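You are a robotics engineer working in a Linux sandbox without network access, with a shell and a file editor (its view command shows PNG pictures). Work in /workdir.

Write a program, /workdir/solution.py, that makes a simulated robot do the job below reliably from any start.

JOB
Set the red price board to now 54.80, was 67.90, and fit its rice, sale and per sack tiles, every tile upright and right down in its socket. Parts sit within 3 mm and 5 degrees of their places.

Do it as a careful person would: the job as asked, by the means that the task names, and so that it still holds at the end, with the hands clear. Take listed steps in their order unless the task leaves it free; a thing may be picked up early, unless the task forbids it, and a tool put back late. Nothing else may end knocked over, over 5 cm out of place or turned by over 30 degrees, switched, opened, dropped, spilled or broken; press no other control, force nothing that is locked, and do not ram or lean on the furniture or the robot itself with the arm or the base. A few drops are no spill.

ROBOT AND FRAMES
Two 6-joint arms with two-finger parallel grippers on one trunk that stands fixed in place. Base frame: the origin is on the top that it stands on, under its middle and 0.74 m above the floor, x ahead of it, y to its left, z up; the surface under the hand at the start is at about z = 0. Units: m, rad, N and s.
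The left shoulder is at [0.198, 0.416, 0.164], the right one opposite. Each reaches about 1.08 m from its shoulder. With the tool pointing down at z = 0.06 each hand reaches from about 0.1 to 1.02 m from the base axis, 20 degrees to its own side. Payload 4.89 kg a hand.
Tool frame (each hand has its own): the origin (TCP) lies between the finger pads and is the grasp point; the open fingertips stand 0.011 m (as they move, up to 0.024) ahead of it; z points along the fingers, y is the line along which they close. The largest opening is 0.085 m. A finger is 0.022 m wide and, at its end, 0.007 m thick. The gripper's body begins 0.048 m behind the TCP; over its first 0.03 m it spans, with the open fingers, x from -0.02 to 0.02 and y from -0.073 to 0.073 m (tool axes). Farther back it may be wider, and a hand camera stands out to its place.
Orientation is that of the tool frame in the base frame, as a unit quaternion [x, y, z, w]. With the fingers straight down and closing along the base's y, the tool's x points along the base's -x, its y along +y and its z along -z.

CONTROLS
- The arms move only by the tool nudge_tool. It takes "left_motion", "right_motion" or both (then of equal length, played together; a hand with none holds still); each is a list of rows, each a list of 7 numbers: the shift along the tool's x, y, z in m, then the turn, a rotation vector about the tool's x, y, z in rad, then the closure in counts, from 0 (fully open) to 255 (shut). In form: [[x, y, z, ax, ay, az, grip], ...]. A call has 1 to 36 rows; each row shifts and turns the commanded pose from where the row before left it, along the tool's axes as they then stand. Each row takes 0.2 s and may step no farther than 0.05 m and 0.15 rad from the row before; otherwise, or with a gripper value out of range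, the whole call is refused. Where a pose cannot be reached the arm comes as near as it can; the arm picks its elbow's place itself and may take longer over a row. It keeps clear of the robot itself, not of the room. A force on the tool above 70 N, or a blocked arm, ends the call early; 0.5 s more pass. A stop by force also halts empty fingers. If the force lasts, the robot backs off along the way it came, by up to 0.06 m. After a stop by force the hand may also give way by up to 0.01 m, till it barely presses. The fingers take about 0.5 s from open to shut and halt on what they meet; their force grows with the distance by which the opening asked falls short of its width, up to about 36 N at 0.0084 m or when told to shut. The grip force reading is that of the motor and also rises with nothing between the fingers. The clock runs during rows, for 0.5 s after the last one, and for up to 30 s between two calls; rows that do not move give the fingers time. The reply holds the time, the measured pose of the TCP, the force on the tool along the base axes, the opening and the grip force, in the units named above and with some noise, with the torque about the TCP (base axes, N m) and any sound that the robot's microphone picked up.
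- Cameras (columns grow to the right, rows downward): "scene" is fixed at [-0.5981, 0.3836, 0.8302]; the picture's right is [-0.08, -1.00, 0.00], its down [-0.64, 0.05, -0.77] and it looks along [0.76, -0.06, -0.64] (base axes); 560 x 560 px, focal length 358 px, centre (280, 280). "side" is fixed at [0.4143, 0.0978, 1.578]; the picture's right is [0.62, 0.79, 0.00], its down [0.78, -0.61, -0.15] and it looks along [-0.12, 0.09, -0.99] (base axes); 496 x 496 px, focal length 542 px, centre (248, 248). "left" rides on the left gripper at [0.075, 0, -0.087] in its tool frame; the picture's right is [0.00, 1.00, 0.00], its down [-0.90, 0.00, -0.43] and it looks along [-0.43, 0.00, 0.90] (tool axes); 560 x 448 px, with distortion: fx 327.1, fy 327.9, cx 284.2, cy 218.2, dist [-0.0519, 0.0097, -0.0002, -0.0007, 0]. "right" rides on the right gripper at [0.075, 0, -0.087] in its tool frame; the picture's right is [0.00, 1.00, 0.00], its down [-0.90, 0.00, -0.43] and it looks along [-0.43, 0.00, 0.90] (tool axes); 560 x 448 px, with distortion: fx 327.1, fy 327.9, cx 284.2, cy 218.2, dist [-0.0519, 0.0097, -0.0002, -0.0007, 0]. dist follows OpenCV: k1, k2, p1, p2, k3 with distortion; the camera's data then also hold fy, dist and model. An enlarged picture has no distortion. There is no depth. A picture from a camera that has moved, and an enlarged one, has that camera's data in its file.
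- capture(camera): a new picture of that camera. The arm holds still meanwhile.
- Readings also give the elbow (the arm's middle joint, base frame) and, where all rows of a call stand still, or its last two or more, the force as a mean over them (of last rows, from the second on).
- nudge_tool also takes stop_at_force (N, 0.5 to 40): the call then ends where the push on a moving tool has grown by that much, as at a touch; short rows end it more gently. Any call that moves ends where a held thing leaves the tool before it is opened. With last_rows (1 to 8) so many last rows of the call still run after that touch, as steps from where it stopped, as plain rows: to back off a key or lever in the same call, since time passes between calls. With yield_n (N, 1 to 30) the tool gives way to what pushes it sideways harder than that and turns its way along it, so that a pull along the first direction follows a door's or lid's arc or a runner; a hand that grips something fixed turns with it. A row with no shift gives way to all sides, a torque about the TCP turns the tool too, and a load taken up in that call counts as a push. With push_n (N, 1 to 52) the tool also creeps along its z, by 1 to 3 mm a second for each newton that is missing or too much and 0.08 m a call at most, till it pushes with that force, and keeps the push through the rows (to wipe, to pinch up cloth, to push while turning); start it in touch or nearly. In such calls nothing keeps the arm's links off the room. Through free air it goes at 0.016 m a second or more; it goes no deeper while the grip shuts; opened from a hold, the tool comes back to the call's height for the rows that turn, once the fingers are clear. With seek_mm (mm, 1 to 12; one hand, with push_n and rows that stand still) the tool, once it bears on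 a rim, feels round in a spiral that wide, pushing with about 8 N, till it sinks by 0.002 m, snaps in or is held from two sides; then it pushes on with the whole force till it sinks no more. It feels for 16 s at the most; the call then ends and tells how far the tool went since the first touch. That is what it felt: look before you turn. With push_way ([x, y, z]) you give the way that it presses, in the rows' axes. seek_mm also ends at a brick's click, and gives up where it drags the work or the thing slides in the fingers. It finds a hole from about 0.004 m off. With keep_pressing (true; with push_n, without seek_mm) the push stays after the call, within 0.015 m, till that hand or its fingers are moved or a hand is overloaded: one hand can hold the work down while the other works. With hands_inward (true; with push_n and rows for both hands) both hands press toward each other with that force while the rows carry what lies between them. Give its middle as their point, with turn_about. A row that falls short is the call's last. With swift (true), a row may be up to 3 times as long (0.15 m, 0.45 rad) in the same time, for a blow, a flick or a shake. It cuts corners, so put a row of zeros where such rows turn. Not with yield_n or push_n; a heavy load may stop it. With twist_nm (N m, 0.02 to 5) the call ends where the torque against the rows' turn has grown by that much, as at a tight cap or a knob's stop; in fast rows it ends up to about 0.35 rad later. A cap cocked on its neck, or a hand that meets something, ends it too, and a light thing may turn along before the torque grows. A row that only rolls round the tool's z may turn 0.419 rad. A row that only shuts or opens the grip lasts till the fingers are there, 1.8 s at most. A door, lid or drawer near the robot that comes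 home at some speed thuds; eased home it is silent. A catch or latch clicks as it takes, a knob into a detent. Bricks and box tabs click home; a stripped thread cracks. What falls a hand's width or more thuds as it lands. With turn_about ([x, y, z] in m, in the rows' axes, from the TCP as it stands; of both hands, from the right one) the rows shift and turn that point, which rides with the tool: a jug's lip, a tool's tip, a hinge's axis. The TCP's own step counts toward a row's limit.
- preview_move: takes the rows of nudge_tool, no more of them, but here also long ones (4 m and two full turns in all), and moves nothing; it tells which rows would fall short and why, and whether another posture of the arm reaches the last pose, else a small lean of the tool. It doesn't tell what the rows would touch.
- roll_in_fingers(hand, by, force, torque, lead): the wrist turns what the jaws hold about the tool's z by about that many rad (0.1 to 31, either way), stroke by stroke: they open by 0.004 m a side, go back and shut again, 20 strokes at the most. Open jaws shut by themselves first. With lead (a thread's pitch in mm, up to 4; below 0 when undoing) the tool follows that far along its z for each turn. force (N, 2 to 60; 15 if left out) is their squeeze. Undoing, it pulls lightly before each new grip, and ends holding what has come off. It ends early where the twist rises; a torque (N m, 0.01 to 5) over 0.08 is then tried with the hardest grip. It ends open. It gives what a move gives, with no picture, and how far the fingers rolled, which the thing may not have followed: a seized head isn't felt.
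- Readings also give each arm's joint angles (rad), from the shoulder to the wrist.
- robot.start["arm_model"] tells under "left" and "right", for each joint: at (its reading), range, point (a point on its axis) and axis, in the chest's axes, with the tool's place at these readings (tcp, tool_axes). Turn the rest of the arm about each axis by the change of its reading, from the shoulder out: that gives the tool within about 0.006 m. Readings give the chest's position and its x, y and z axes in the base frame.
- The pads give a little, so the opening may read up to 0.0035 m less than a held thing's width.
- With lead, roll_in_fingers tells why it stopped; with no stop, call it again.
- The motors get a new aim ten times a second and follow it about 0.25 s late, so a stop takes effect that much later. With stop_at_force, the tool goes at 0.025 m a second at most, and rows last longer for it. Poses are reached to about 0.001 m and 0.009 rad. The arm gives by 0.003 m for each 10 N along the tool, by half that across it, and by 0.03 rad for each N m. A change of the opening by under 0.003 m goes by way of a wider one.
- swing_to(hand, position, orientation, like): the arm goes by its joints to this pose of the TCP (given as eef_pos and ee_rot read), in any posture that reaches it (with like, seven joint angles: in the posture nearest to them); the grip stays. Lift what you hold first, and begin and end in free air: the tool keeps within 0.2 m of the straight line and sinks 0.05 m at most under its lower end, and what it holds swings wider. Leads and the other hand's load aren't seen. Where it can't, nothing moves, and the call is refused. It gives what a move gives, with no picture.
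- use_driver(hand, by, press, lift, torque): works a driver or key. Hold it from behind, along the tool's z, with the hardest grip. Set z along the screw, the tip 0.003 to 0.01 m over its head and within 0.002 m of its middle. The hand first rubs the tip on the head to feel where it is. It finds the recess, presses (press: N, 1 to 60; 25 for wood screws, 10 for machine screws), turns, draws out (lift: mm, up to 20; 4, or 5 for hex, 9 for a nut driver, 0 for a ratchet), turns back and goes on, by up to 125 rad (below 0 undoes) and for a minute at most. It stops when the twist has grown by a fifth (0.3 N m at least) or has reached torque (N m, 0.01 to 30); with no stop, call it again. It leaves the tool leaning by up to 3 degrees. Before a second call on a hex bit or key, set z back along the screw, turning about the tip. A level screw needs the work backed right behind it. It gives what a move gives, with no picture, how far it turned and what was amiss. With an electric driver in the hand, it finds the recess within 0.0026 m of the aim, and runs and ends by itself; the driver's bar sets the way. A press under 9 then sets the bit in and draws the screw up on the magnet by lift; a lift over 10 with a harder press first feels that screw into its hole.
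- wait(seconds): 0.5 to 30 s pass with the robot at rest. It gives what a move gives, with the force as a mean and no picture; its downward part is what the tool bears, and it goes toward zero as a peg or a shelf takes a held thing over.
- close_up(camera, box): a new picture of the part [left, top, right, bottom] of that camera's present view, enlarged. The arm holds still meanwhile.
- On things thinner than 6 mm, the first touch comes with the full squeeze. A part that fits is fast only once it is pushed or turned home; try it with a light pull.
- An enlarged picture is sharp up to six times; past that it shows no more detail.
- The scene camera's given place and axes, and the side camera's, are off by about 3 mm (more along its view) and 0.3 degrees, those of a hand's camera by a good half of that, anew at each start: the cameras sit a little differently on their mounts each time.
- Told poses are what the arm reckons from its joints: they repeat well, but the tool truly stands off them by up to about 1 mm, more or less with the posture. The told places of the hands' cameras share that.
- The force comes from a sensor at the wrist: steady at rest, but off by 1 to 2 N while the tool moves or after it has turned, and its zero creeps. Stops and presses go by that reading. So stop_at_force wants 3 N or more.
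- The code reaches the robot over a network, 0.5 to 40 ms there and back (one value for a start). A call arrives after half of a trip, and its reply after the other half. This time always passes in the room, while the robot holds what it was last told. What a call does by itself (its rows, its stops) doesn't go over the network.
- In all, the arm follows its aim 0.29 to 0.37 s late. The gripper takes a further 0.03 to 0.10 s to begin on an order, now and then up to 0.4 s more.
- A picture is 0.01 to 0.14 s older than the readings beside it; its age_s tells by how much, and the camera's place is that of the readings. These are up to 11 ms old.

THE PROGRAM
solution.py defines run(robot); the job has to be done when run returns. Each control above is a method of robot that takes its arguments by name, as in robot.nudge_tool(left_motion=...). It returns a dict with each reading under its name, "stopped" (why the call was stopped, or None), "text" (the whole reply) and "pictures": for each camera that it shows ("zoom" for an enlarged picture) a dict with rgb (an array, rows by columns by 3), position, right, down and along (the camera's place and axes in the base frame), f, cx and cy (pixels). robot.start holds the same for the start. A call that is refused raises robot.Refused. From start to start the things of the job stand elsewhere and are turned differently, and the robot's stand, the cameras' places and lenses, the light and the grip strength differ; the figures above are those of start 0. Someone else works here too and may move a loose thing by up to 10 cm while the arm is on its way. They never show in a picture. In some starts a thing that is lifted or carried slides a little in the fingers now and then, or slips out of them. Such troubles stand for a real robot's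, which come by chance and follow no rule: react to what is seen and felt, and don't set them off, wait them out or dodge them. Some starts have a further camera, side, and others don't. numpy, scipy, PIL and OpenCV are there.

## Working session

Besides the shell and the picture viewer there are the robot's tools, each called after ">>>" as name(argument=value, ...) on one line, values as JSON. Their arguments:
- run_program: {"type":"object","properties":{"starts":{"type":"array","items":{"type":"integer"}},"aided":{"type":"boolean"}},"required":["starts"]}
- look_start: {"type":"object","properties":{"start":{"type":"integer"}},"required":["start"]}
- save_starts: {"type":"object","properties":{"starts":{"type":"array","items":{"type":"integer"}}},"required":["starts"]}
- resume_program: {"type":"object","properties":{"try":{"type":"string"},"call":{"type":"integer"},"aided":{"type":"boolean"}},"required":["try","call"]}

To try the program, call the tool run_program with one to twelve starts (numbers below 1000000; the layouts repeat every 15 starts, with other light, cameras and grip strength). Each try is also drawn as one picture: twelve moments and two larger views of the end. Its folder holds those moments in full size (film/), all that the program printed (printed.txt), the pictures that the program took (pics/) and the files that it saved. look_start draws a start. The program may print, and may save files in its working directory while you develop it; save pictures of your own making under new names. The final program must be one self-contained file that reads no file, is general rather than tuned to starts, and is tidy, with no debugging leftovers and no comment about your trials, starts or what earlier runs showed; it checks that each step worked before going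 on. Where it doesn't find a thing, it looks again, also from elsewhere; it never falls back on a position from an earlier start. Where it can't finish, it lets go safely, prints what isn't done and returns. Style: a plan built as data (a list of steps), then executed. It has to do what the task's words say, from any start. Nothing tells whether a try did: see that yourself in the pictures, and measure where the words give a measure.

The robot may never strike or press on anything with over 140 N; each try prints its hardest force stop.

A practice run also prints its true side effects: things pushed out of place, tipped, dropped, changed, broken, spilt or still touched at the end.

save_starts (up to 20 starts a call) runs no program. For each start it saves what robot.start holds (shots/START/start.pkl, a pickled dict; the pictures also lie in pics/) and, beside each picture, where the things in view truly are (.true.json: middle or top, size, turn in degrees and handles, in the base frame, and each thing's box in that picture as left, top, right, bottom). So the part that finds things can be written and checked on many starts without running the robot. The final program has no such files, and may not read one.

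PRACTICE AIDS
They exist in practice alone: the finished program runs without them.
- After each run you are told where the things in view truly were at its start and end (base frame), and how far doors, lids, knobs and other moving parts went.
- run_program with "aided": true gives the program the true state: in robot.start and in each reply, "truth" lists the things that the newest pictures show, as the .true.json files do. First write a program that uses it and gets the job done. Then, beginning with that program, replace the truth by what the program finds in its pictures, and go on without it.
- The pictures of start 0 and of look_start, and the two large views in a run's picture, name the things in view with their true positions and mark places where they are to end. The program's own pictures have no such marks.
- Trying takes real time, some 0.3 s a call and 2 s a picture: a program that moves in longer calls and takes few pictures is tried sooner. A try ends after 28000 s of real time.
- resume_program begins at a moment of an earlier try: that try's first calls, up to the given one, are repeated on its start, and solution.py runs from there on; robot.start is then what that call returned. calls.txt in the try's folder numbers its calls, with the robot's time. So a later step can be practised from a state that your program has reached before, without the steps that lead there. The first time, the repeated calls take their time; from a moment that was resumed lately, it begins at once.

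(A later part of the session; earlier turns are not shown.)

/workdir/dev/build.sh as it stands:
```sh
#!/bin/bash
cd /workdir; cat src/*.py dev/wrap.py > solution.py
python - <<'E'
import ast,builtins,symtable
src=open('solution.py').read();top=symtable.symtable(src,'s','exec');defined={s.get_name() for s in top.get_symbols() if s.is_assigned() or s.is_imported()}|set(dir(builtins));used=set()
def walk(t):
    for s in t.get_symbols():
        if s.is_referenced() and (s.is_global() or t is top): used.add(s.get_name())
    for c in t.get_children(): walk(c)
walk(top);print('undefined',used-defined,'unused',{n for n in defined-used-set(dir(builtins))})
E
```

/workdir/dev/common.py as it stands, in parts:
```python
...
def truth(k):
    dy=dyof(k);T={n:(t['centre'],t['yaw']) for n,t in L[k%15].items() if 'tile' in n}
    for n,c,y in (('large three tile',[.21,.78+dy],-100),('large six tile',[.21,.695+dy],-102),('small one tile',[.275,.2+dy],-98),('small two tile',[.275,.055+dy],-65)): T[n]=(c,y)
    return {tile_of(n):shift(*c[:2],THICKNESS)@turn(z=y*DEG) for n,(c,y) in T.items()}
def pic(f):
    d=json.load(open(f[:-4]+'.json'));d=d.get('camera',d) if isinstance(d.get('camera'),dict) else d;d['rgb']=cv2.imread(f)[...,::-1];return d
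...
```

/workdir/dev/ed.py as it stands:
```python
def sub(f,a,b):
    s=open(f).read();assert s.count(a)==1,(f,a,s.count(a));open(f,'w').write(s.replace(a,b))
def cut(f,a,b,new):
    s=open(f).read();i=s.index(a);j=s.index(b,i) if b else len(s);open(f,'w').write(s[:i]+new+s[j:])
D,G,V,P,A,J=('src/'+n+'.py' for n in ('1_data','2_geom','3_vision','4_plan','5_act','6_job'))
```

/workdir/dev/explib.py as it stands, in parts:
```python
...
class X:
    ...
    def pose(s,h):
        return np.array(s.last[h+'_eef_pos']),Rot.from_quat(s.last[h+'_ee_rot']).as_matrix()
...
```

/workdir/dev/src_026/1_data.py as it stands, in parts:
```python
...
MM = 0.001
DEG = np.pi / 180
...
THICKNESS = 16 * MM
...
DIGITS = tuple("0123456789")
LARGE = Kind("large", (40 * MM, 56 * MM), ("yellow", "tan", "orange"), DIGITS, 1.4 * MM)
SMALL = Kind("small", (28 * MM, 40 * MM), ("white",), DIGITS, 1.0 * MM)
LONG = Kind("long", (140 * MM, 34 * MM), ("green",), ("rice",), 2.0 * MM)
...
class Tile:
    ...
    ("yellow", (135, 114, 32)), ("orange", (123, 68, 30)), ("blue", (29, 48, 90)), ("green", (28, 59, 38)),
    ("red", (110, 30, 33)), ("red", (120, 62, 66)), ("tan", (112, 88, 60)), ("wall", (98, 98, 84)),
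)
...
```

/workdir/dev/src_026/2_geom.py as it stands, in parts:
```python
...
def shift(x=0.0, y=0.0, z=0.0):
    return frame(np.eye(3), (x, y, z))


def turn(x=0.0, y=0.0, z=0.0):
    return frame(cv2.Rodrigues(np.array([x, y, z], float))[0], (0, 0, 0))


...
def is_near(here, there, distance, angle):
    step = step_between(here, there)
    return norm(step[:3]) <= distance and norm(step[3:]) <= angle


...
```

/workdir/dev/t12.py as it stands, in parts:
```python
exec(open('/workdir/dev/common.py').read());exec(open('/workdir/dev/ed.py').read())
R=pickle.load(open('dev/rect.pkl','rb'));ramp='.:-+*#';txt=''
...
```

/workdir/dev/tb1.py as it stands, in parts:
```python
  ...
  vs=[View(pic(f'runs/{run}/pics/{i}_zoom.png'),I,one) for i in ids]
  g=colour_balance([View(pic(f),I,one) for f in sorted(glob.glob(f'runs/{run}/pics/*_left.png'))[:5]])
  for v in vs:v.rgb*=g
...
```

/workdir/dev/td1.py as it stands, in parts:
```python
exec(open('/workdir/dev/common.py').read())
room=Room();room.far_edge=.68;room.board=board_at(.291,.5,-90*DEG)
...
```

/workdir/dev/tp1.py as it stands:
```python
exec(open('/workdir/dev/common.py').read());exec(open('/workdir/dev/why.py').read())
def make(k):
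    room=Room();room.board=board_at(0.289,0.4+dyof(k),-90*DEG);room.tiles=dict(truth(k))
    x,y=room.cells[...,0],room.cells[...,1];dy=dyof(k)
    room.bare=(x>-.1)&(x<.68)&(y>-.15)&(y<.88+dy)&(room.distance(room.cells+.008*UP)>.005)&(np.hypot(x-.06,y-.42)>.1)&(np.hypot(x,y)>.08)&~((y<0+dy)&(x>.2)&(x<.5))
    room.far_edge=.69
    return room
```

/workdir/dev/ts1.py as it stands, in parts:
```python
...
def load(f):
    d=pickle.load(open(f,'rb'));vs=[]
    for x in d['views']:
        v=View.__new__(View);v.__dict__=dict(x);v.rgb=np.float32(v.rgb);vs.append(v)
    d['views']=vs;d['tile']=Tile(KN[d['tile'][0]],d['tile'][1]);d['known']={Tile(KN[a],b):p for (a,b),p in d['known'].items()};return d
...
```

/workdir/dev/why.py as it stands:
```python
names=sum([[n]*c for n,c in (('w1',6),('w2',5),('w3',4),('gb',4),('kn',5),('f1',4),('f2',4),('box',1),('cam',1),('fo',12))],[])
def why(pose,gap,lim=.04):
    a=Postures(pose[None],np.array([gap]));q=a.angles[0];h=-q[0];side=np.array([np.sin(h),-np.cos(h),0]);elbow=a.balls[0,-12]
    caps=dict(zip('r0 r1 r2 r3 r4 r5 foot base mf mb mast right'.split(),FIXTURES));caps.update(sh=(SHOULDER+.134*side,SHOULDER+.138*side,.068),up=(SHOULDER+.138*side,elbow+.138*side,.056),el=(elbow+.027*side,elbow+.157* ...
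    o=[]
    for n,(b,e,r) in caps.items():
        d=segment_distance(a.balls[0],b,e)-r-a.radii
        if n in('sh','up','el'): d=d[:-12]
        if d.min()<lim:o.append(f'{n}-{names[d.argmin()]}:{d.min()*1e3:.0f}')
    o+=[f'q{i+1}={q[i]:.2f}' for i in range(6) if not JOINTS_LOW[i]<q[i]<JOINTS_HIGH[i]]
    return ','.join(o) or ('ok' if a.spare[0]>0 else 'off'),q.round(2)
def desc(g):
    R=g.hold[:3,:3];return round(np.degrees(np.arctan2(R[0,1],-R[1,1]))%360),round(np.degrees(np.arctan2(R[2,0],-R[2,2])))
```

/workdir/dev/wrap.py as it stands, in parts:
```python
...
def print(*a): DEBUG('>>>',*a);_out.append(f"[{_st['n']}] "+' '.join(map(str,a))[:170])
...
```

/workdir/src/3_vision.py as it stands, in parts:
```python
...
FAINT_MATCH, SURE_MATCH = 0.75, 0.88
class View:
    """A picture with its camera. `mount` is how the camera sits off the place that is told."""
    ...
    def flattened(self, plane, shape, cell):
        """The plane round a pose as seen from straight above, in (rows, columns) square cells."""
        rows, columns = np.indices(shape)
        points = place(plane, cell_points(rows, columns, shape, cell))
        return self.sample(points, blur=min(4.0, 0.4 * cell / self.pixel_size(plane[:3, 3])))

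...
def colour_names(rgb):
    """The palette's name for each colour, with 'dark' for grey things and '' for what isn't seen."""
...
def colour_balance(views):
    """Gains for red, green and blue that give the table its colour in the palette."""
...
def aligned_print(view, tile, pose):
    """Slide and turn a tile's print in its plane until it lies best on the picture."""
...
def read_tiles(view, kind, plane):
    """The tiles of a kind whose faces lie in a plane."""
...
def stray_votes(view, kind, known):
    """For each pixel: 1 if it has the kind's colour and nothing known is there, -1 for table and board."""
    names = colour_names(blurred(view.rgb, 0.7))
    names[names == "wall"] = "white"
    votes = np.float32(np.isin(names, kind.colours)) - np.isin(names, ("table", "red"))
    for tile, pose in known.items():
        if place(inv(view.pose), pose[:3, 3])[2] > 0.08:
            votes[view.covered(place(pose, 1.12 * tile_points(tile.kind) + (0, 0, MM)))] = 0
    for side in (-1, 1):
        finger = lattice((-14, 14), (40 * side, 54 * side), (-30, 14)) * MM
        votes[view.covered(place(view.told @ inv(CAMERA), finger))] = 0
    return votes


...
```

View /workdir/view/s1.png

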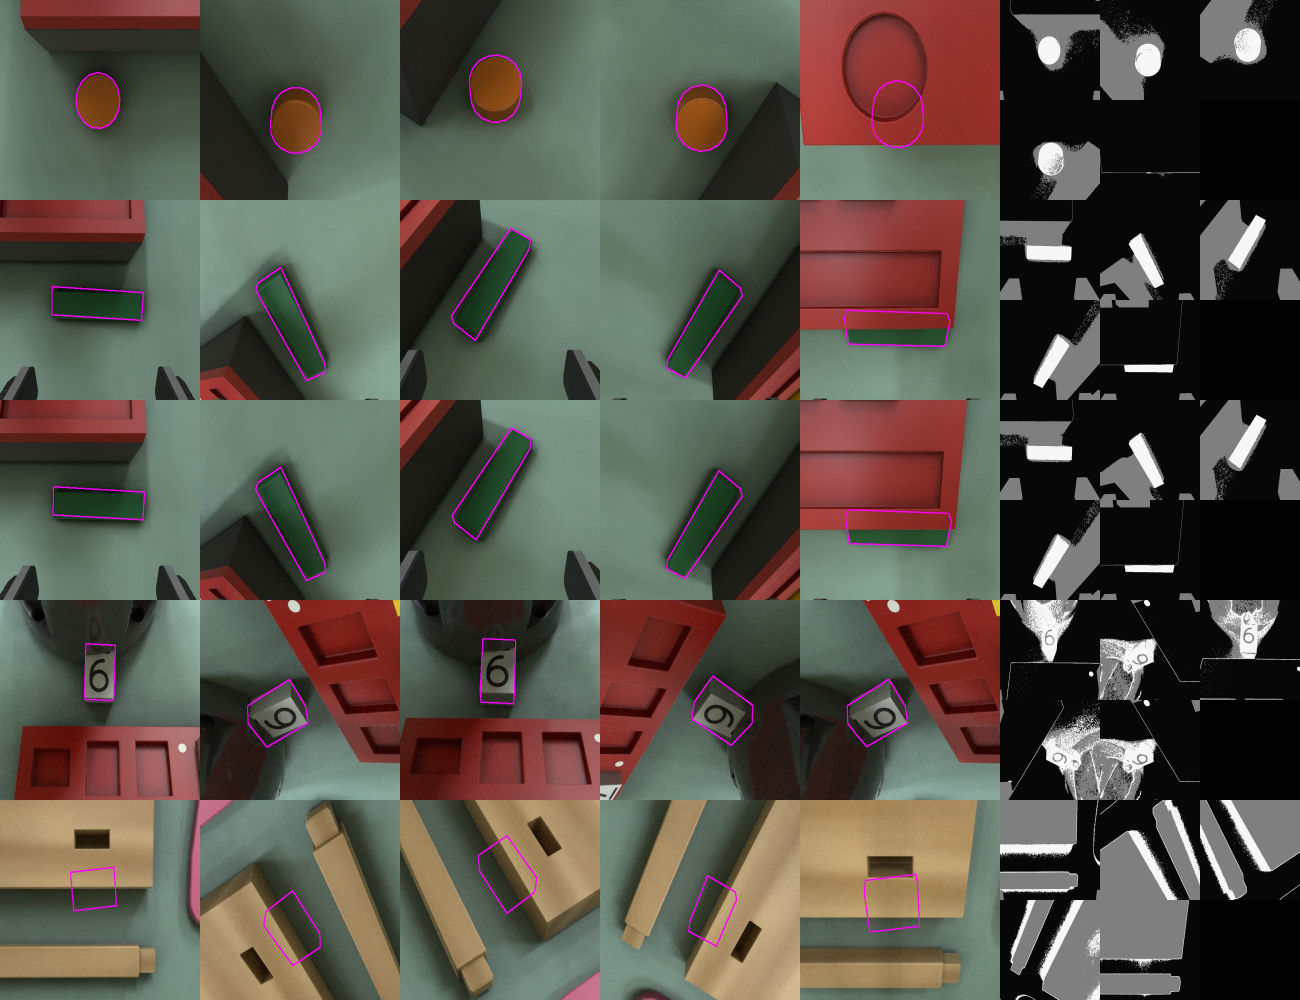

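```bash
cd /workdir && python - <<'E'
exec(open('dev/ed.py').read())
sub(V,'''votes = np.float32(np.isin(names, kind.colours)) - np.isin(names, ("table", "red"))''','''votes = np.float32(np.select([np.isin(names, kind.colours), np.isin(names, ("table", "red", "tan"))], [1, -1]))''')
sub(V,"-1 for table and board.","-1 for the background.")
E
python dev/ts1.py view/s1.png runs/027_start39/stray{127,259,291,367,733,899}.pkl; python - <<'E'
__name__='x'
exec(open('/workdir/dev/ts1.py').read())
from collections import Counter
d=load('runs/027_start39/stray465.pkl');t=d['tile'];p=shift(.149,.431,.016)@turn(z=-91*DEG)
for v in d['views']:
    f=v.flattened(p,(16,10),2*MM);print(Counter(map(str,colour_names(f).ravel())),np.median(f.reshape(-1,3),0),aligned_print(v,t,p).match,[(s.tile.mark,round(s.match,2)) for s in read_tiles(v,SMALL,shift(z=.016))])
E
```

```text
runs/027_start39/stray127.pkl large '8' tile 0.75 [168.03 462.68  18.29] [-0.28  0.03  0.96] [-0.03 -1.    0.02] [([0.165, 0.464, 0.02], -90.0)] 0.9
runs/027_start39/stray259.pkl small '6' tile 0.88 [336.68 316.8    9.22] [ 0.   -0.09 -1.  ] [-0.04  1.   -0.09] [([0.336, 0.318, 0.008], 93.0)] 0.9
runs/027_start39/stray291.pkl small '6' tile 0.82 [369.53 177.42  14.52] [1.   0.   0.07] [ 0.07 -0.   -1.  ] [([0.369, 0.178, 0.014], -2.0)] 0.9
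runs/027_start39/stray367.pkl small '7' tile 0.88 [211.08 340.98  14.22] [-0.37 -0.93 -0.02] [ 0.01  0.01 -1.  ] [([0.209, 0.341, 0.014], -140.0)] 0.8
runs/027_start39/stray733.pkl small '9' tile 0.13 [ 412.88 -148.67   15.95] [ 0.95 -0.04 -0.31] [-0.31  0.02 -0.95] [([0.149, 0.431, 0.009], -91.0)] 0.8
runs/027_start39/stray899.pkl blue 'per sack' tile 0.84 [410.24 292.37  14.14] [-0.93  0.37  0.02] [0.37 0.93 0.  ] [([0.41, 0.293, 0.014], -112.0)] 0.9
Counter({'wall': 138, 'white': 11, 'dark': 11}) [64.25 64.35 54.23] 0.8708994980173478 []
Counter({'wall': 57, 'white': 55, 'dark': 48}) [60.21 61.53 54.58] 0.8130892756818052 [('9', 0.81)]
Counter({'wall': 123, 'dark': 27, 'white': 10}) [50.69 51.21 43.34] 0.868231539173855 []
Counter({'wall': 134, 'dark': 16, 'white': 10}) [57.65 57.95 49.21] 0.8748297156179269 []
Counter({'white': 59, 'wall': 54, 'dark': 47}) [61.03 62.06 54.51] 0.8118706003193628 [('6', 0.85)]
```

```bash
cd /workdir && cat > dev/tw1.py <<'E'
exec(open('/workdir/dev/common.py').read())
K=replace(SMALL,colours=tuple(sys.argv[1].split(',')))
tp=fp=fs=0;T=0;got=set()
for d in sorted(glob.glob('runs/01[357]_*')+glob.glob('runs/02[017]_*')):
    k=int(d.split('start')[1]);tr=truth(k)
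    fs_=sorted(glob.glob(d+'/pics/*_left.png'),key=lambda f:int(os.path.basename(f).split('_')[0]))
    fs_=[f for f in fs_ if not os.path.basename(f).startswith('000')][:5]
    vs=[View(pic(f),I,one) for f in fs_];g=colour_balance(vs)
    for j,v in enumerate(vs):
        v.rgb*=g;t0=time.time();ss=list(read_tiles(v,K,shift(z=THICKNESS)));T+=time.time()-t0
        for s in ss:
            t=Tile(SMALL,s.tile.mark)
            if t in tr and is_near(tr[t],s.pose,.015,.3): tp+=1;got.add((d[5:],j,t.mark))
            else:
                fp+=1;fs+=s.match>SURE_MATCH
                if s.match>.83: print(d,j,t.mark,s.pose[:2,3],round(s.match,2))
print(sys.argv[1],tp,fp,fs,T);pickle.dump(got,open('/tmp/got_'+sys.argv[1],'wb'))
E
export OMP_NUM_THREADS=1; python dev/tw1.py white > /tmp/a & python dev/tw1.py white,wall > /tmp/b; wait; cat /tmp/a /tmp/b; python -c "
import pickle;a,b=[pickle.load(open('/tmp/got_'+x,'rb')) for x in ('white','white,wall')];print(a-b,b-a)"
```

```text
white 161 1 0 22.50062322616577
white,wall 161 1 0 21.652628898620605
set() set()
```

```bash
cd /workdir && python - <<'E'
exec(open('dev/ed.py').read())
sub(V,'''    names[names == "wall"] = "white"\n''','')
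sub(D,'("wall", (98','("beige", (98')
sub(D,'("white",), DIGITS','("white", "beige"), DIGITS')
E
grep -n '"wall"' src/*; python - <<'E'
__name__='x'
exec(open('/workdir/dev/ts1.py').read())
d=load('runs/027_start39/stray465.pkl');t=d['tile'];p=shift(.149,.431,.016)@turn(z=-91*DEG)
for v in d['views']:
    print([(s.tile.mark,round(s.match,2)) for s in read_tiles(v,SMALL,shift(z=.016))])
E
cat dev/tp6.py; python dev/tp4.py | tail -5
```

```text
[('9', 0.87)]
[('9', 0.81)]
[('9', 0.87)]
[('9', 0.88)]
[('6', 0.85)]
exec(open('/workdir/dev/tp1.py').read())
rng=np.random.default_rng(int(sys.argv[1]));fails=[];N=0;t0=time.time()
while N<int(sys.argv[2]):
    k=rng.integers(15);room=make(k);order=list(SOCKETS);i=rng.integers(11);t=order[i]
    for o in order[:i]: room.tiles[o]=seat_of(o,room.board)
    p=room.tiles.pop(t);a=rng.uniform(0,6.28);d=rng.uniform(.03,.1);p=shift(d*np.cos(a),d*np.sin(a))@p@turn(z=rng.uniform(-.5,.5))
    pts=place(p,outline(t.kind.size,t.kind.is_round)[0])-.008*UP
    if room.distance(pts).min()<.002 or np.hypot(pts[:,0]-.06,pts[:,1]-.42).min()<.074 or np.hypot(pts[:,0],pts[:,1]).min()<.06 or pts[:,0].min()<-.09: continue
    room.tiles[t]=p;N+=1
    job=Job.__new__(Job);job.room=room;job.failed_grips=[];job.refused={o:[] for o in SOCKETS}
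    try: job.choose_grip(t,p)
    except Setback: fails.append((k,i,p));print(k,t,p[:2,3].round(3).tolist(),round(yaw_of(p)/DEG),'r',round(np.hypot(p[0,3]-.06,p[1,3]-.42),3),'clear',round(room.distance(pts).min()*1e3),len(usable(room,p,carrying_grips(t.kind))),flush=True)
print(len(fails),'of',N,time.time()-t0);pickle.dump(fails,open(f'dev/fails{sys.argv[1]}.pkl','wb'))
10 3 5:270/20 4:270/20 8:270/20 0:180/20 6:270/42 7:180/40>270/48 9:270/48 0:180/42 rice:0/10 sale:165/20 per sack:180/35
11 5 5:270/20 4:270/20 8:180/-15>270/28 0:180/20 6:270/42 7:0/15>270/42 9:0/0>270/48 0:180/42 rice:0/10 sale:165/20 per sack:180/35
12 3 5:270/20 4:270/20 8:270/20 0:180/20 6:270/42 7:270/48 9:90/0>270/48 0:180/48 rice:0/10 sale:165/20 per sack:180/35
13 4 5:270/20 4:270/20 8:270/20 0:180/20 6:270/42 7:270/48 9:270/0>270/48 0:270/48 rice:0/10 sale:195/20 per sack:180/35
14 4 5:0/20 4:0/35 8:270/20 0:270/20 6:270/28 7:270/42 9:270/42 0:0/0>270/48 rice:0/0 sale:195/20 per sack:0/0>270/42
```

```bash
cd /workdir && dev/build.sh
```

```text
undefined set() unused {'_tb'}
```

>>> run_program(starts=[138,139,140,141,142,143,144,145])

```text
start 138: the program ran to its end; ended at 447 s after 268 calls; force stops 0; side effects: none; picture: runs/028_start138/film.png
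truly, at the start (base frame, m): large five tile middle [0.343, 0.825, 0.009], turned -66.0 degrees; large four tile middle [0.347, 0.73, 0.009], turned -109.0 degrees; large eight tile middle [0.178, 0.726, 0.009], turned -1.0 degrees; large zero tile middle [0.355, 0.911, 0.009], turned 28.0 degrees; small six tile middle [0.37, 0.3, 0.009], turned -165.0 degrees; small seven tile middle [0.111, 0.294, 0.009], turned 144.0 degrees; small nine tile middle [0.183, 0.125, 0.009], turned -178.0 degrees; small zero tile middle [0.258, 0.219, 0.009], turned -137.0 degrees; rice name tile middle [0.508, 0.827, 0.008], turned -175.0 degrees; per sack tile middle [0.458, 0.266, 0.008], turned -6.0 degrees; round sale tile middle [0.452, 0.376, 0.008], turned 116.0 degrees; long tongue middle [0.37, 0.055, 0.006], turned -90.0 degrees; short tongue middle [0.365, -0.03, 0.006], turned -90.0 degrees; large three tile middle [0.21, 0.88, 0.009], turned -100.0 degrees; small two tile middle [0.275, 0.155, 0.009], turned -65.0 degrees; stand post middle [0.455, -0.211, 0.009], turned -180.0 degrees
truly, at the end (base frame, m): large five tile middle [0.289, 0.57, 0.061], turned -90.0 degrees; large four tile middle [0.289, 0.514, 0.061], turned -90.0 degrees; large eight tile middle [0.289, 0.448, 0.061], turned -90.0 degrees; large zero tile middle [0.288, 0.392, 0.061], turned -90.0 degrees; small six tile middle [0.221, 0.576, 0.036], turned -90.0 degrees; small seven tile middle [0.221, 0.532, 0.036], turned -90.0 degrees; small nine tile middle [0.221, 0.478, 0.036], turned -90.0 degrees; small zero tile middle [0.221, 0.434, 0.036], turned -90.0 degrees; rice name tile middle [0.358, 0.555, 0.085], turned -90.0 degrees; per sack tile middle [0.221, 0.389, 0.035], turned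 -90.0 degrees; round sale tile middle [0.358, 0.405, 0.085], turned -90.0 degrees; large six tile middle [0.21, 0.795, 0.009], turned -102.0 degrees; large three tile middle [0.21, 0.88, 0.009], turned -100.0 degrees; price board middle [0.292, 0.5, 0.047], turned -90.0 degrees; slipper sign middle [0.22, -0.435, 0.018], turned -84.0 degrees
[38] Trying to fit the large '5' tile: the fingers didn't close on the large '5' tile
[268] The board reads now 54.80, was 67.90, and all its tiles are in.

start 139: the program ran to its end; ended at 509 s after 314 calls; force stops 0; side effects: none; picture: runs/028_start139/film.png
truly, at the start (base frame, m): large five tile middle [0.321, 0.78, 0.009], turned -55.0 degrees; large four tile middle [0.283, 0.7, 0.009], turned -175.0 degrees; large eight tile middle [0.136, 0.642, 0.009], turned -92.0 degrees; large zero tile middle [0.426, 0.757, 0.009], turned -92.0 degrees; small six tile middle [0.261, 0.236, 0.009], turned -69.0 degrees; small seven tile middle [0.078, 0.288, 0.009], turned 76.0 degrees; small nine tile middle [0.15, 0.111, 0.009], turned -40.0 degrees; small zero tile middle [0.156, 0.307, 0.009], turned -42.0 degrees; rice name tile middle [0.496, 0.681, 0.008], turned 177.0 degrees; per sack tile middle [0.499, 0.312, 0.008], turned -122.0 degrees; round sale tile middle [0.38, 0.299, 0.008], turned -45.0 degrees; long tongue middle [0.37, 0.055, 0.006], turned -90.0 degrees; short tongue middle [0.365, -0.03, 0.006], turned -90.0 degrees; stand post middle [0.455, -0.211, 0.009], turned -180.0 degrees; large three tile middle [0.21, 0.88, 0.009], turned -100.0 degrees; small two tile middle [0.275, 0.155, 0.009], turned -65.0 degrees
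truly, at the end (base frame, m): large five tile middle [0.289, 0.57, 0.061], turned -90.0 degrees; large four tile middle [0.289, 0.514, 0.061], turned -90.0 degrees; large eight tile middle [0.289, 0.448, 0.061], turned -90.0 degrees; large zero tile middle [0.289, 0.392, 0.061], turned -90.0 degrees; small six tile middle [0.221, 0.576, 0.036], turned -90.0 degrees; small seven tile middle [0.221, 0.532, 0.036], turned -90.0 degrees; small nine tile middle [0.221, 0.478, 0.036], turned -90.0 degrees; small zero tile middle [0.221, 0.434, 0.036], turned -90.0 degrees; rice name tile middle [0.358, 0.555, 0.085], turned -90.0 degrees; per sack tile middle [0.221, 0.389, 0.035], turned -90.0 degrees; round sale tile middle [0.358, 0.405, 0.085], turned -90.0 degrees; large six tile middle [0.21, 0.795, 0.009], turned -102.0 degrees; large three tile middle [0.21, 0.88, 0.009], turned -100.0 degrees; price board middle [0.292, 0.5, 0.047], turned -90.0 degrees; slipper sign middle [0.22, -0.435, 0.018], turned -84.0 degrees
[314] The board reads now 54.80, was 67.90, and all its tiles are in.

start 140: the program ran to its end; ended at 506 s after 302 calls; force stops 0; side effects: none; picture: runs/028_start140/film.png
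truly, at the start (base frame, m): large five tile middle [0.281, 0.8, 0.009], turned -6.0 degrees; large four tile middle [0.297, 0.699, 0.009], turned -110.0 degrees; large eight tile middle [0.144, 0.683, 0.009], turned -156.0 degrees; large zero tile middle [0.427, 0.894, 0.009], turned -122.0 degrees; small six tile middle [0.387, 0.292, 0.009], turned -100.0 degrees; small seven tile middle [0.059, 0.263, 0.009], turned 69.0 degrees; small nine tile middle [0.237, 0.097, 0.009], turned -73.0 degrees; small zero tile middle [0.174, 0.271, 0.009], turned 148.0 degrees; rice name tile middle [0.403, 0.73, 0.008], turned 56.0 degrees; per sack tile middle [0.305, 0.245, 0.008], turned -89.0 degrees; round sale tile middle [0.473, 0.3, 0.008], turned -79.0 degrees; long tongue middle [0.37, 0.055, 0.006], turned -90.0 degrees; short tongue middle [0.365, -0.03, 0.006], turned -90.0 degrees; clamp knob middle [0.22, 0.01, 0.014], turned -90.0 degrees; small two tile middle [0.275, 0.155, 0.009], turned -65.0 degrees; large three tile middle [0.21, 0.88, 0.009], turned -100.0 degrees
truly, at the end (base frame, m): large five tile middle [0.289, 0.57, 0.061], turned -90.0 degrees; large four tile middle [0.289, 0.514, 0.061], turned -90.0 degrees; large eight tile middle [0.289, 0.448, 0.061], turned -90.0 degrees; large zero tile middle [0.289, 0.392, 0.061], turned -90.0 degrees; small six tile middle [0.221, 0.576, 0.036], turned -90.0 degrees; small seven tile middle [0.221, 0.532, 0.036], turned -90.0 degrees; small nine tile middle [0.221, 0.478, 0.036], turned -90.0 degrees; small zero tile middle [0.221, 0.434, 0.036], turned -90.0 degrees; rice name tile middle [0.358, 0.555, 0.085], turned -90.0 degrees; per sack tile middle [0.221, 0.389, 0.035], turned -90.0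 degrees; round sale tile middle [0.358, 0.405, 0.085], turned -90.0 degrees; large six tile middle [0.21, 0.795, 0.009], turned -102.0 degrees; large three tile middle [0.21, 0.88, 0.009], turned -100.0 degrees; price board middle [0.292, 0.5, 0.047], turned -90.0 degrees
[302] The board reads now 54.80, was 67.90, and all its tiles are in.

start 141: the program ran to its end; ended at 653 s after 357 calls; force stops 0; side effects: none; picture: runs/028_start141/film.png
truly, at the start (base frame, m): large five tile middle [0.303, 0.72, 0.009], turned 149.0 degrees; large four tile middle [0.342, 0.595, 0.009], turned 15.0 degrees; large eight tile middle [0.157, 0.623, 0.009], turned -175.0 degrees; large zero tile middle [0.321, 0.817, 0.009], turned -167.0 degrees; small six tile middle [0.356, 0.18, 0.009], turned -70.0 degrees; small seven tile middle [0.133, 0.278, 0.009], turned 22.0 degrees; small nine tile middle [0.101, 0.088, 0.009], turned 132.0 degrees; small zero tile middle [0.166, 0.163, 0.009], turned 89.0 degrees; rice name tile middle [0.442, 0.637, 0.008], turned 111.0 degrees; per sack tile middle [0.441, 0.168, 0.008], turned -171.0 degrees; round sale tile middle [0.507, 0.349, 0.008], turned -21.0 degrees; large three tile middle [0.21, 0.78, 0.009], turned -100.0 degrees; long tongue middle [0.37, -0.045, 0.006], turned -90.0 degrees; large six tile middle [0.21, 0.695, 0.009], turned -102.0 degrees; short tongue middle [0.365, -0.13, 0.006], turned -90.0 degrees; small two tile middle [0.275, 0.055, 0.009], turned -65.0 degrees
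truly, at the end (base frame, m): large five tile middle [0.289, 0.47, 0.061], turned -90.0 degrees; large four tile middle [0.289, 0.414, 0.061], turned -90.0 degrees; large eight tile middle [0.289, 0.348, 0.061], turned -90.0 degrees; large zero tile middle [0.289, 0.292, 0.061], turned -90.0 degrees; small six tile middle [0.221, 0.476, 0.036], turned -90.0 degrees; small seven tile middle [0.221, 0.432, 0.036], turned -90.0 degrees; small nine tile middle [0.221, 0.378, 0.036], turned -90.0 degrees; small zero tile middle [0.221, 0.334, 0.036], turned -90.0 degrees; rice name tile middle [0.358, 0.455, 0.085], turned -90.0 degrees; per sack tile middle [0.221, 0.289, 0.035], turned -90.0 degrees; round sale tile middle [0.358, 0.305, 0.085], turned -90.0 degrees; large three tile middle [0.21, 0.78, 0.009], turned -100.0 degrees; large six tile middle [0.21, 0.695, 0.009], turned -102.0 degrees
[166] Trying to fit the small '7' tile: the small '7' tile is no longer where it was
[357] The board reads now 54.80, was 67.90, and all its tiles are in.

start 142: the program ran to its end; ended at 502 s after 305 calls; force stops 0; side effects: none; picture: runs/028_start142/film.png
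truly, at the start (base frame, m): large five tile middle [0.362, 0.786, 0.009], turned -45.0 degrees; large four tile middle [0.335, 0.692, 0.009], turned -97.0 degrees; large eight tile middle [0.218, 0.703, 0.009], turned -7.0 degrees; large zero tile middle [0.361, 0.941, 0.009], turned -82.0 degrees; small six tile middle [0.368, 0.314, 0.009], turned -88.0 degrees; small seven tile middle [0.179, 0.27, 0.009], turned -139.0 degrees; small nine tile middle [0.136, 0.137, 0.009], turned -87.0 degrees; small zero tile middle [0.138, 0.199, 0.009], turned -56.0 degrees; rice name tile middle [0.527, 0.815, 0.008], turned -53.0 degrees; per sack tile middle [0.437, 0.193, 0.008], turned -161.0 degrees; round sale tile middle [0.464, 0.296, 0.008], turned 143.0 degrees; large three tile middle [0.21, 0.88, 0.009], turned -100.0 degrees; large six tile middle [0.21, 0.795, 0.009], turned -102.0 degrees; long tongue middle [0.37, 0.055, 0.006], turned -90.0 degrees; short tongue middle [0.365, -0.03, 0.006], turned -90.0 degrees; clamp knob middle [0.22, 0.01, 0.014], turned -90.0 degrees
truly, at the end (base frame, m): large five tile middle [0.289, 0.57, 0.061], turned -90.0 degrees; large four tile middle [0.289, 0.514, 0.061], turned -90.0 degrees; large eight tile middle [0.289, 0.448, 0.061], turned -90.0 degrees; large zero tile middle [0.289, 0.392, 0.061], turned -90.0 degrees; small six tile middle [0.221, 0.576, 0.036], turned -90.0 degrees; small seven tile middle [0.221, 0.532, 0.036], turned -90.0 degrees; small nine tile middle [0.221, 0.478, 0.036], turned -90.0 degrees; small zero tile middle [0.221, 0.434, 0.036], turned -90.0 degrees; rice name tile middle [0.358, 0.555, 0.085], turned -90.0 degrees; per sack tile middle [0.221, 0.389, 0.035], turned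 -90.0 degrees; round sale tile middle [0.358, 0.405, 0.085], turned -90.0 degrees; large six tile middle [0.21, 0.795, 0.009], turned -102.0 degrees; large three tile middle [0.21, 0.88, 0.009], turned -100.0 degrees; price board middle [0.292, 0.5, 0.047], turned -90.0 degrees
[270] Trying to fit the blue 'per sack' tile: the fingers didn't close on the blue 'per sack' tile
[305] The board reads now 54.80, was 67.90, and all its tiles are in.

start 143: the program ran to its end; ended at 531 s after 320 calls; force stops 0; side effects: none; picture: runs/028_start143/film.png
truly, at the start (base frame, m): large five tile middle [0.376, 0.678, 0.009], turned -85.0 degrees; large four tile middle [0.372, 0.605, 0.009], turned 92.0 degrees; large eight tile middle [0.039, 0.633, 0.009], turned 28.0 degrees; large zero tile middle [0.389, 0.813, 0.009], turned 76.0 degrees; small six tile middle [0.315, 0.118, 0.009], turned -108.0 degrees; small seven tile middle [0.089, 0.314, 0.009], turned -129.0 degrees; small nine tile middle [0.085, 0.159, 0.009], turned 179.0 degrees; small zero tile middle [0.245, 0.12, 0.009], turned 110.0 degrees; rice name tile middle [0.461, 0.672, 0.008], turned -78.0 degrees; per sack tile middle [0.387, 0.065, 0.008], turned -30.0 degrees; round sale tile middle [0.454, 0.2, 0.008], turned 121.0 degrees; large three tile middle [0.21, 0.78, 0.009], turned -100.0 degrees; long tongue middle [0.37, -0.045, 0.006], turned -90.0 degrees; large six tile middle [0.21, 0.695, 0.009], turned -102.0 degrees; small two tile middle [0.275, 0.055, 0.009], turned -65.0 degrees; short tongue middle [0.365, -0.13, 0.006], turned -90.0 degrees
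truly, at the end (base frame, m): large five tile middle [0.289, 0.47, 0.061], turned -90.0 degrees; large four tile middle [0.289, 0.414, 0.061], turned -90.0 degrees; large eight tile middle [0.289, 0.348, 0.061], turned -90.0 degrees; large zero tile middle [0.289, 0.292, 0.061], turned -90.0 degrees; small six tile middle [0.221, 0.476, 0.036], turned -90.0 degrees; small seven tile middle [0.221, 0.432, 0.036], turned -90.0 degrees; small nine tile middle [0.221, 0.378, 0.036], turned -90.0 degrees; small zero tile middle [0.221, 0.334, 0.036], turned -90.0 degrees; rice name tile middle [0.358, 0.455, 0.085], turned -90.0 degrees; per sack tile middle [0.221, 0.289, 0.035], turned -90.0 degrees; round sale tile middle [0.358, 0.305, 0.085], turned -90.0 degrees; large three tile middle [0.21, 0.78, 0.009], turned -100.0 degrees; large six tile middle [0.21, 0.695, 0.009], turned -102.0 degrees
[38] Trying to fit the large '5' tile: the fingers didn't close on the large '5' tile
[320] The board reads now 54.80, was 67.90, and all its tiles are in.

start 144: the program ran to its end; ended at 533 s after 316 calls; force stops 0; side effects: none; picture: runs/028_start144/film.png
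truly, at the start (base frame, m): large five tile middle [0.332, 0.775, 0.009], turned 133.0 degrees; large four tile middle [0.243, 0.699, 0.009], turned -26.0 degrees; large eight tile middle [0.119, 0.656, 0.009], turned 57.0 degrees; large zero tile middle [0.421, 0.854, 0.009], turned 43.0 degrees; small six tile middle [0.208, 0.245, 0.009], turned -140.0 degrees; small seven tile middle [0.19, 0.313, 0.009], turned 14.0 degrees; small nine tile middle [0.1, 0.174, 0.009], turned -18.0 degrees; small zero tile middle [0.114, 0.274, 0.009], turned 51.0 degrees; rice name tile middle [0.476, 0.684, 0.008], turned -138.0 degrees; per sack tile middle [0.412, 0.274, 0.008], turned -109.0 degrees; round sale tile middle [0.497, 0.339, 0.008], turned -173.0 degrees; large three tile middle [0.21, 0.88, 0.009], turned -100.0 degrees; large six tile middle [0.21, 0.795, 0.009], turned -102.0 degrees; short tongue middle [0.365, -0.03, 0.006], turned -90.0 degrees; long tongue middle [0.37, 0.055, 0.006], turned -90.0 degrees; clamp knob middle [0.22, 0.01, 0.014], turned -90.0 degrees
truly, at the end (base frame, m): large five tile middle [0.289, 0.57, 0.061], turned -90.0 degrees; large four tile middle [0.289, 0.514, 0.061], turned -90.0 degrees; large eight tile middle [0.289, 0.448, 0.061], turned -90.0 degrees; large zero tile middle [0.289, 0.392, 0.061], turned -90.0 degrees; small six tile middle [0.221, 0.576, 0.036], turned -90.0 degrees; small seven tile middle [0.221, 0.532, 0.036], turned -90.0 degrees; small nine tile middle [0.221, 0.478, 0.036], turned -90.0 degrees; small zero tile middle [0.221, 0.434, 0.036], turned -90.0 degrees; rice name tile middle [0.358, 0.555, 0.085], turned -90.0 degrees; per sack tile middle [0.221, 0.389, 0.035], turned -90.0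 degrees; round sale tile middle [0.358, 0.405, 0.085], turned -90.0 degrees; large six tile middle [0.21, 0.795, 0.009], turned -102.0 degrees; large three tile middle [0.21, 0.88, 0.009], turned -100.0 degrees; price board middle [0.292, 0.5, 0.047], turned -90.0 degrees
[316] The board reads now 54.80, was 67.90, and all its tiles are in.

start 145: the program ran to its end; ended at 458 s after 285 calls; force stops 0; side effects: none; picture: runs/028_start145/film.png
truly, at the start (base frame, m): large five tile middle [0.326, 0.7, 0.009], turned 106.0 degrees; large four tile middle [0.334, 0.636, 0.009], turned -90.0 degrees; large eight tile middle [0.253, 0.595, 0.009], turned -124.0 degrees; large zero tile middle [0.33, 0.78, 0.009], turned -93.0 degrees; small six tile middle [0.29, 0.141, 0.009], turned -113.0 degrees; small seven tile middle [0.133, 0.272, 0.009], turned -59.0 degrees; small nine tile middle [0.139, 0.048, 0.009], turned -147.0 degrees; small zero tile middle [0.146, 0.131, 0.009], turned 47.0 degrees; rice name tile middle [0.476, 0.727, 0.008], turned 122.0 degrees; per sack tile middle [0.459, 0.214, 0.008], turned -101.0 degrees; round sale tile middle [0.36, 0.191, 0.008], turned -56.0 degrees; long tongue middle [0.37, -0.045, 0.006], turned -90.0 degrees; small two tile middle [0.275, 0.055, 0.009], turned -65.0 degrees; large three tile middle [0.21, 0.78, 0.009], turned -100.0 degrees; short tongue middle [0.365, -0.13, 0.006], turned -90.0 degrees; clamp knob middle [0.22, -0.09, 0.014], turned -90.0 degrees
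truly, at the end (base frame, m): large five tile middle [0.289, 0.47, 0.061], turned -90.0 degrees; large four tile middle [0.289, 0.414, 0.061], turned -90.0 degrees; large eight tile middle [0.289, 0.348, 0.061], turned -90.0 degrees; large zero tile middle [0.289, 0.292, 0.061], turned -90.0 degrees; small six tile middle [0.221, 0.476, 0.036], turned -90.0 degrees; small seven tile middle [0.221, 0.432, 0.036], turned -90.0 degrees; small nine tile middle [0.221, 0.378, 0.036], turned -90.0 degrees; small zero tile middle [0.221, 0.334, 0.036], turned -90.0 degrees; rice name tile middle [0.358, 0.455, 0.085], turned -90.0 degrees; per sack tile middle [0.221, 0.289, 0.035], turned -90.0 degrees; round sale tile middle [0.358, 0.305, 0.085], turned -90.0 degrees; large three tile middle [0.21, 0.78, 0.009], turned -100.0 degrees; large six tile middle [0.21, 0.695, 0.009], turned -102.0 degrees
[59] Trying to fit the large '4' tile: the fingers didn't close on the large '4' tile
[285] The board reads now 54.80, was 67.90, and all its tiles are in.
```

```bash
cd /workdir; for s in 138 142 143 145; do grep -v "sits\|  fit\|~force" runs/028_start$s/log.txt | grep -B3 -A3 "didn't close" | cut -c1-120; echo; done; grep -v "sits\|~force" runs/028_start141/log.txt | grep -B8 -A12 "no longer" | cut -c1-120; python dev/sum.py 028 | tail -30
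```

```text
[29 35s] grip large '5' tile G(0,20,5) False
[32 49s] examine large '5' tile @[341.5 825.6  16. ]/-67/0 [-0.1  0.5  0.   0.  -0.   0.2]
[36 55s] gap -11.60
[38 59s] >>> Trying to fit the large '5' tile: the fingers didn't close on the large '5' tile
[41 63s] search large '5' tile @[295.4 868.4  16. ]/-66/0
[41 63s] grip large '5' tile G(0,20,5) False
[44 69s] examine large '5' tile @[295.4 868.4  16. ]/-66/0 [-0.3 -0.4 -0.   0.  -0.   0. ]

[261 431s] grip blue 'per sack' tile G(270,42,5) False
[264 437s] examine blue 'per sack' tile @[439.  192.3  16. ]/-161/0 [ 2.2  0.4 -0.   0.   0.  -0. ]
[268 443s] gap -11.60
[270 446s] >>> Trying to fit the blue 'per sack' tile: the fingers didn't close on the blue 'per sack' tile
[273 450s] search blue 'per sack' tile @[346.5 201.2  16. ]/-167/0
[273 450s] grip blue 'per sack' tile G(270,42,5) False
[276 455s] examine blue 'per sack' tile @[346.5 201.2  16. ]/-167/0 [ 0.9 -0.1 -0.   0.   0.  -0. ]

[29 34s] grip large '5' tile G(270,20,5) False
[32 45s] examine large '5' tile @[375.8 678.2  16. ]/-85/0 [-0.6 -0.1  0.   0.   0.  -0.1]
[36 51s] gap -11.60
[38 54s] >>> Trying to fit the large '5' tile: the fingers didn't close on the large '5' tile
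[41 56s] search large '5' tile @[374.3 745.6  16. ]/-86/0
[41 56s] grip large '5' tile G(270,20,5) False
[44 60s] examine large '5' tile @[374.3 745.6  16. ]/-86/0 [ 0.3 -0.   0.   0.   0.   0.2]

[50 82s] grip large '4' tile G(270,20,5) False
[53 85s] examine large '4' tile @[333.1 634.6  16. ]/-90/0 [-0.8  0.4  0.  -0.   0.  -0.2]
[57 91s] gap -11.80
[59 94s] >>> Trying to fit the large '4' tile: the fingers didn't close on the large '4' tile
[62 96s] search large '4' tile @[427.7 615.   16. ]/-93/0
[62 96s] grip large '4' tile G(270,20,5) False
[65 100s] examine large '4' tile @[427.7 615.   16. ]/-93/0 [-0.1 -0.2  0.  -0.   0.  -0.4]

[163 301s]   fit @[218.7 476.8  42.8]/-90/20 [-0.3 -0.5 -0.6 -1.1 -0.5 -0.1] 0.99 1.00
[163 301s] released @[218.7 476.8  42.8]/-90/20 [-0.3 -0.5 -0.6 -1.1 -0.5 -0.1]
[163 301s] grip small '7' tile G(90,54,5) True
[166 306s]   fit @[132.2 279.3  16. ]/22/0 [ -7.  -20.4  -1.6  -5.7  -3.2  -2.5] 0.36 0.43
[166 306s]   fit @[132.2 279.3  16. ]/22/0 [  8.6 -18.3   1.7   3.4  -3.9  21.3] 0.36 0.39
[166 306s]   fit @[132.2 279.3  16. ]/22/0 [ -8.6 -19.3  -2.2  -6.5  -2.2 -11.5] 0.33 0.41
[166 306s]   fit @[132.2 279.3  16. ]/22/0 [  7.  -17.   -2.9  -2.5  -0.1  27.2] 0.43 0.48
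[166 306s]   fit @[132.2 279.3  16. ]/22/0 [-10.  -17.3   0.    0.    0.  -30. ] 0.26 0.21
[166 306s] >>> Trying to fit the small '7' tile: the small '7' tile is no longer where it was
[169 310s] search small '7' tile None
[184 338s] grip small '7' tile G(0,40,5) True
[187 345s]   fit @[ 98.1 233.4  16. ]/25/0 [-0.1 -0.   0.3 -0.1  3.2 -0. ] 0.99 1.00
[187 345s] examine small '7' tile @[ 99.  233.5  16. ]/25/0 [-0.9  0.3  0.  -0.   0.  -0.1]
[196 364s]    ~ nudge_tool stopped in row 15 (left hand): the force on the tool changed by as much as was asked; the com
[196 364s] laid @[ 42.5 207.5  16. ]/100/0 [-1.4 -0.5  0.1  0.1 -0.   0.1]
[198 368s] grip small '7' tile G(270,48,5) False
[201 373s]   fit @[ 42.  207.7  16. ]/100/0 [-0.  -0.6 -2.4 -3.1  0.4 -0.3] 1.00 1.00
[201 373s] examine small '7' tile @[ 42.5 207.5  16. ]/100/0 [ 0.3  0.4  0.  -0.   0.  -0. ]
[209 389s] socket @[218.8 432.8  42.8]/-90/20 [ 0.5  0.  -0.1  0.   0.   0. ] 0.79
[209 389s]   fit @[267.8 432.5  97.2]/-90/20 [-1.  -0.4  0.3  0.3  0.   0.2] 0.99 1.00
[209 389s] inhand small '7' tile @[267.8 432.5  97.2]/-90/20 [-1.  -0.4  0.3  0.3  0.   0.2]
[68 109s] released @[286.6 515.5 67.4]/-90/20 [-0.3 -0.3 0.1 -1.5 4.5 -0.2]
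[302 506s] >>> The board reads now 54.80, was 67.90, and all itss are in.
pecks [1, 1, 1, 1, 1, 1, 1, 1, 1, 1, 1] share 0.71 fit [0.96, 0.96, 0.96] sits 4 0.2
== 028_start141
[166 306s] >>> Trying to fit the small '7': the small '7' is no longer where it was
[169 310s] search small '7' None
[357 653s] >>> The board reads now 54.80, was 67.90, and all itss are in.
pecks [1, 1, 1, 1, 1, 1, 1, 1, 1, 1, 1] share 0.69 fit [0.21, 0.39, 0.41] sits 3 0.4
== 028_start142
[268 443s] gap -11.60
[270 446s] >>> Trying to fit the blue 'per sack': the fingers didn't close on the blue 'per sack'
[273 450s] search blue 'per sack' @[346.5 201.2 16. ]/-167/0
[305 502s] >>> The board reads now 54.80, was 67.90, and all itss are in.
pecks [1, 1, 1, 1, 1, 1, 1, 1, 1, 1, 1] share 0.78 fit [0.97, 0.97, 0.97] sits 4 0.7
== 028_start143
[36 51s] gap -11.60
[38 54s] >>> Trying to fit the large '5': the fingers didn't close on the large '5'
[41 56s] search large '5' @[374.3 745.6 16. ]/-86/0
[320 531s] >>> The board reads now 54.80, was 67.90, and all itss are in.
pecks [1, 1, 1, 1, 1, 1, 1, 1, 1, 1, 1] share 0.7 fit [0.98, 0.98, 0.99] sits 3 0.6
== 028_start144
[65 98s] lowered @[285.4 514.9 67.4]/-90/20 [-0.2 -0.2 11.6 -0.1 -0. -0.4]
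[316 533s] >>> The board reads now 54.80, was 67.90, and all itss are in.
pecks [1, 2, 1, 1, 1, 1, 1, 1, 1, 1, 1] share 0.76 fit [0.96, 0.97, 0.97] sits 4 0.3
== 028_start145
[57 91s] gap -11.80
[59 94s] >>> Trying to fit the large '4': the fingers didn't close on the large '4'
[62 96s] search large '4' @[427.7 615. 16. ]/-93/0
[285 458s] >>> The board reads now 54.80, was 67.90, and all itss are in.
pecks [1, 1, 1, 1, 1, 1, 1, 1, 1, 1, 1] share 0.7 fit [0.97, 0.98, 0.98] sits 3 0.7
```

```bash
cd /workdir && awk -F'[[ ]' '$2>=55 && $2<=78' runs/028_start144/log.txt | grep -v "  fit" | sed 's/nudge_tool stopped in row \([0-9]*\).*\(\[[-0-9., ]*\]\) \[\]/row \1 \2/' | cut -c1-140; python - <<'E'
import pickle
c=pickle.load(open('/workdir/runs/028_start144/calls.pkl','rb'))
for i in range(60,68): print(i+1,c[i][0],c[i][2].get('left_contact_force'),c[i][2].get('left_eef_pos'))
E
ls runs/028_start141/pics | grep left.png | sort -n | tail -2
```

```text
[61 93s]    ~force [0.7, -5.0, -4.0]
[62 93s] socket @[285.6 515.   67.4]/-90/20 [ 0.2 -0.2  0.1 -0.1  0.   0. ] 1.00
[62 93s] inhand large '4' tile @[348.5 514.9 126.5]/-90/20 [-1.2 -2.   1.1 -0.8  0.5 -0. ]
[64 96s]    ~force [0.5, -5.1, -3.3]
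[65 98s]    ~ row 8 [0.4, -0.1, -0.2]
[65 98s] touched @[285.4 514.9  67.4]/-90/20 [-0.2 -0.2 11.6 -0.1 -0.  -0.4]
[65 98s] lowered @[285.4 514.9  67.4]/-90/20 [-0.2 -0.2 11.6 -0.1 -0.  -0.4]
[69 102s] socket @[285.4 514.9  67.4]/-90/20 [-0.2  0.1  0.2 -0.1 -0.  -0. ] 1.00
[69 102s] inhand large '4' tile @[345.7 516.2 127.2]/-90/19 [ 0.  -1.7 -3.8  2.3  0.6 -0.2]
[72 110s]    ~ row 24 [-0.7, 0.2, 0.6]
[72 110s] touched @[285.4 515.1  67.6]/-90/20 [-0.3  0.5  0.7 -0.2  0.2 -0. ]
[73 113s]    ~force [-2.7, 0.7, 5.6]
[73 113s] lowered @[285.4 515.1  67.6]/-90/20 [-0.1  0.6  0.5 -0.3  0.6 -0. ]
[77 118s] released @[285.4 515.1  67.4]/-90/20 [ 0.3 -0.2  0.5 -0.6  1.1 -0.1]
[77 118s] grip large '8' tile G(270,20,5) False
61 nudge_tool [0.7, -5.0, -4.0] [0.3464, 0.515, 0.1434]
62 close_up None None
63 preview_move None None
64 nudge_tool [0.5, -5.1, -3.3] [0.2797, 0.5139, 0.0973]
65 nudge_tool [0.4, -0.1, -0.2] [0.2812, 0.514, 0.0948]
66 nudge_tool [-0.2, -0.6, -1.1] [0.2728, 0.514, 0.1164]
67 preview_move None None
68 nudge_tool [-0.1, -0.3, -0.1] [0.3458, 0.5151, 0.1437]
020_left.png
200_left.png
```

```bash
cd /workdir && export OMP_NUM_THREADS=1; (timeout 560 python dev/tp6.py 11 900 > /tmp/a &  timeout 560 python dev/tp6.py 12 900 > /tmp/b; wait); cat /tmp/a /tmp/b; cat dev/tp1.py
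```

```text
14 small '6' tile [0.169, 0.388] -166 r 0.113 clear 8 0
5 small '7' tile [0.058, 0.328] 72 r 0.092 clear 92 0
13 small '7' tile [0.061, 0.321] -126 r 0.099 clear 107 0
2 small '0' tile [0.159, 0.38] 9 r 0.107 clear 19 0
4 of 900 360.8554232120514
10 small '7' tile [0.171, 0.32] -80 r 0.15 clear 2 0
14 small '7' tile [0.065, 0.322] -125 r 0.098 clear 72 0
2 of 900 354.8544969558716
exec(open('/workdir/dev/common.py').read());exec(open('/workdir/dev/why.py').read())
def make(k):
    room=Room();room.board=board_at(0.289,0.4+dyof(k),-90*DEG);room.tiles=dict(truth(k))
    x,y=room.cells[...,0],room.cells[...,1];dy=dyof(k)
    room.bare=(x>-.1)&(x<.68)&(y>-.15)&(y<.88+dy)&(room.distance(room.cells+.008*UP)>.005)&(np.hypot(x-.06,y-.42)>.1)&(np.hypot(x,y)>.08)&~((y<0+dy)&(x>.2)&(x<.5))
    room.far_edge=.69
    return room
```

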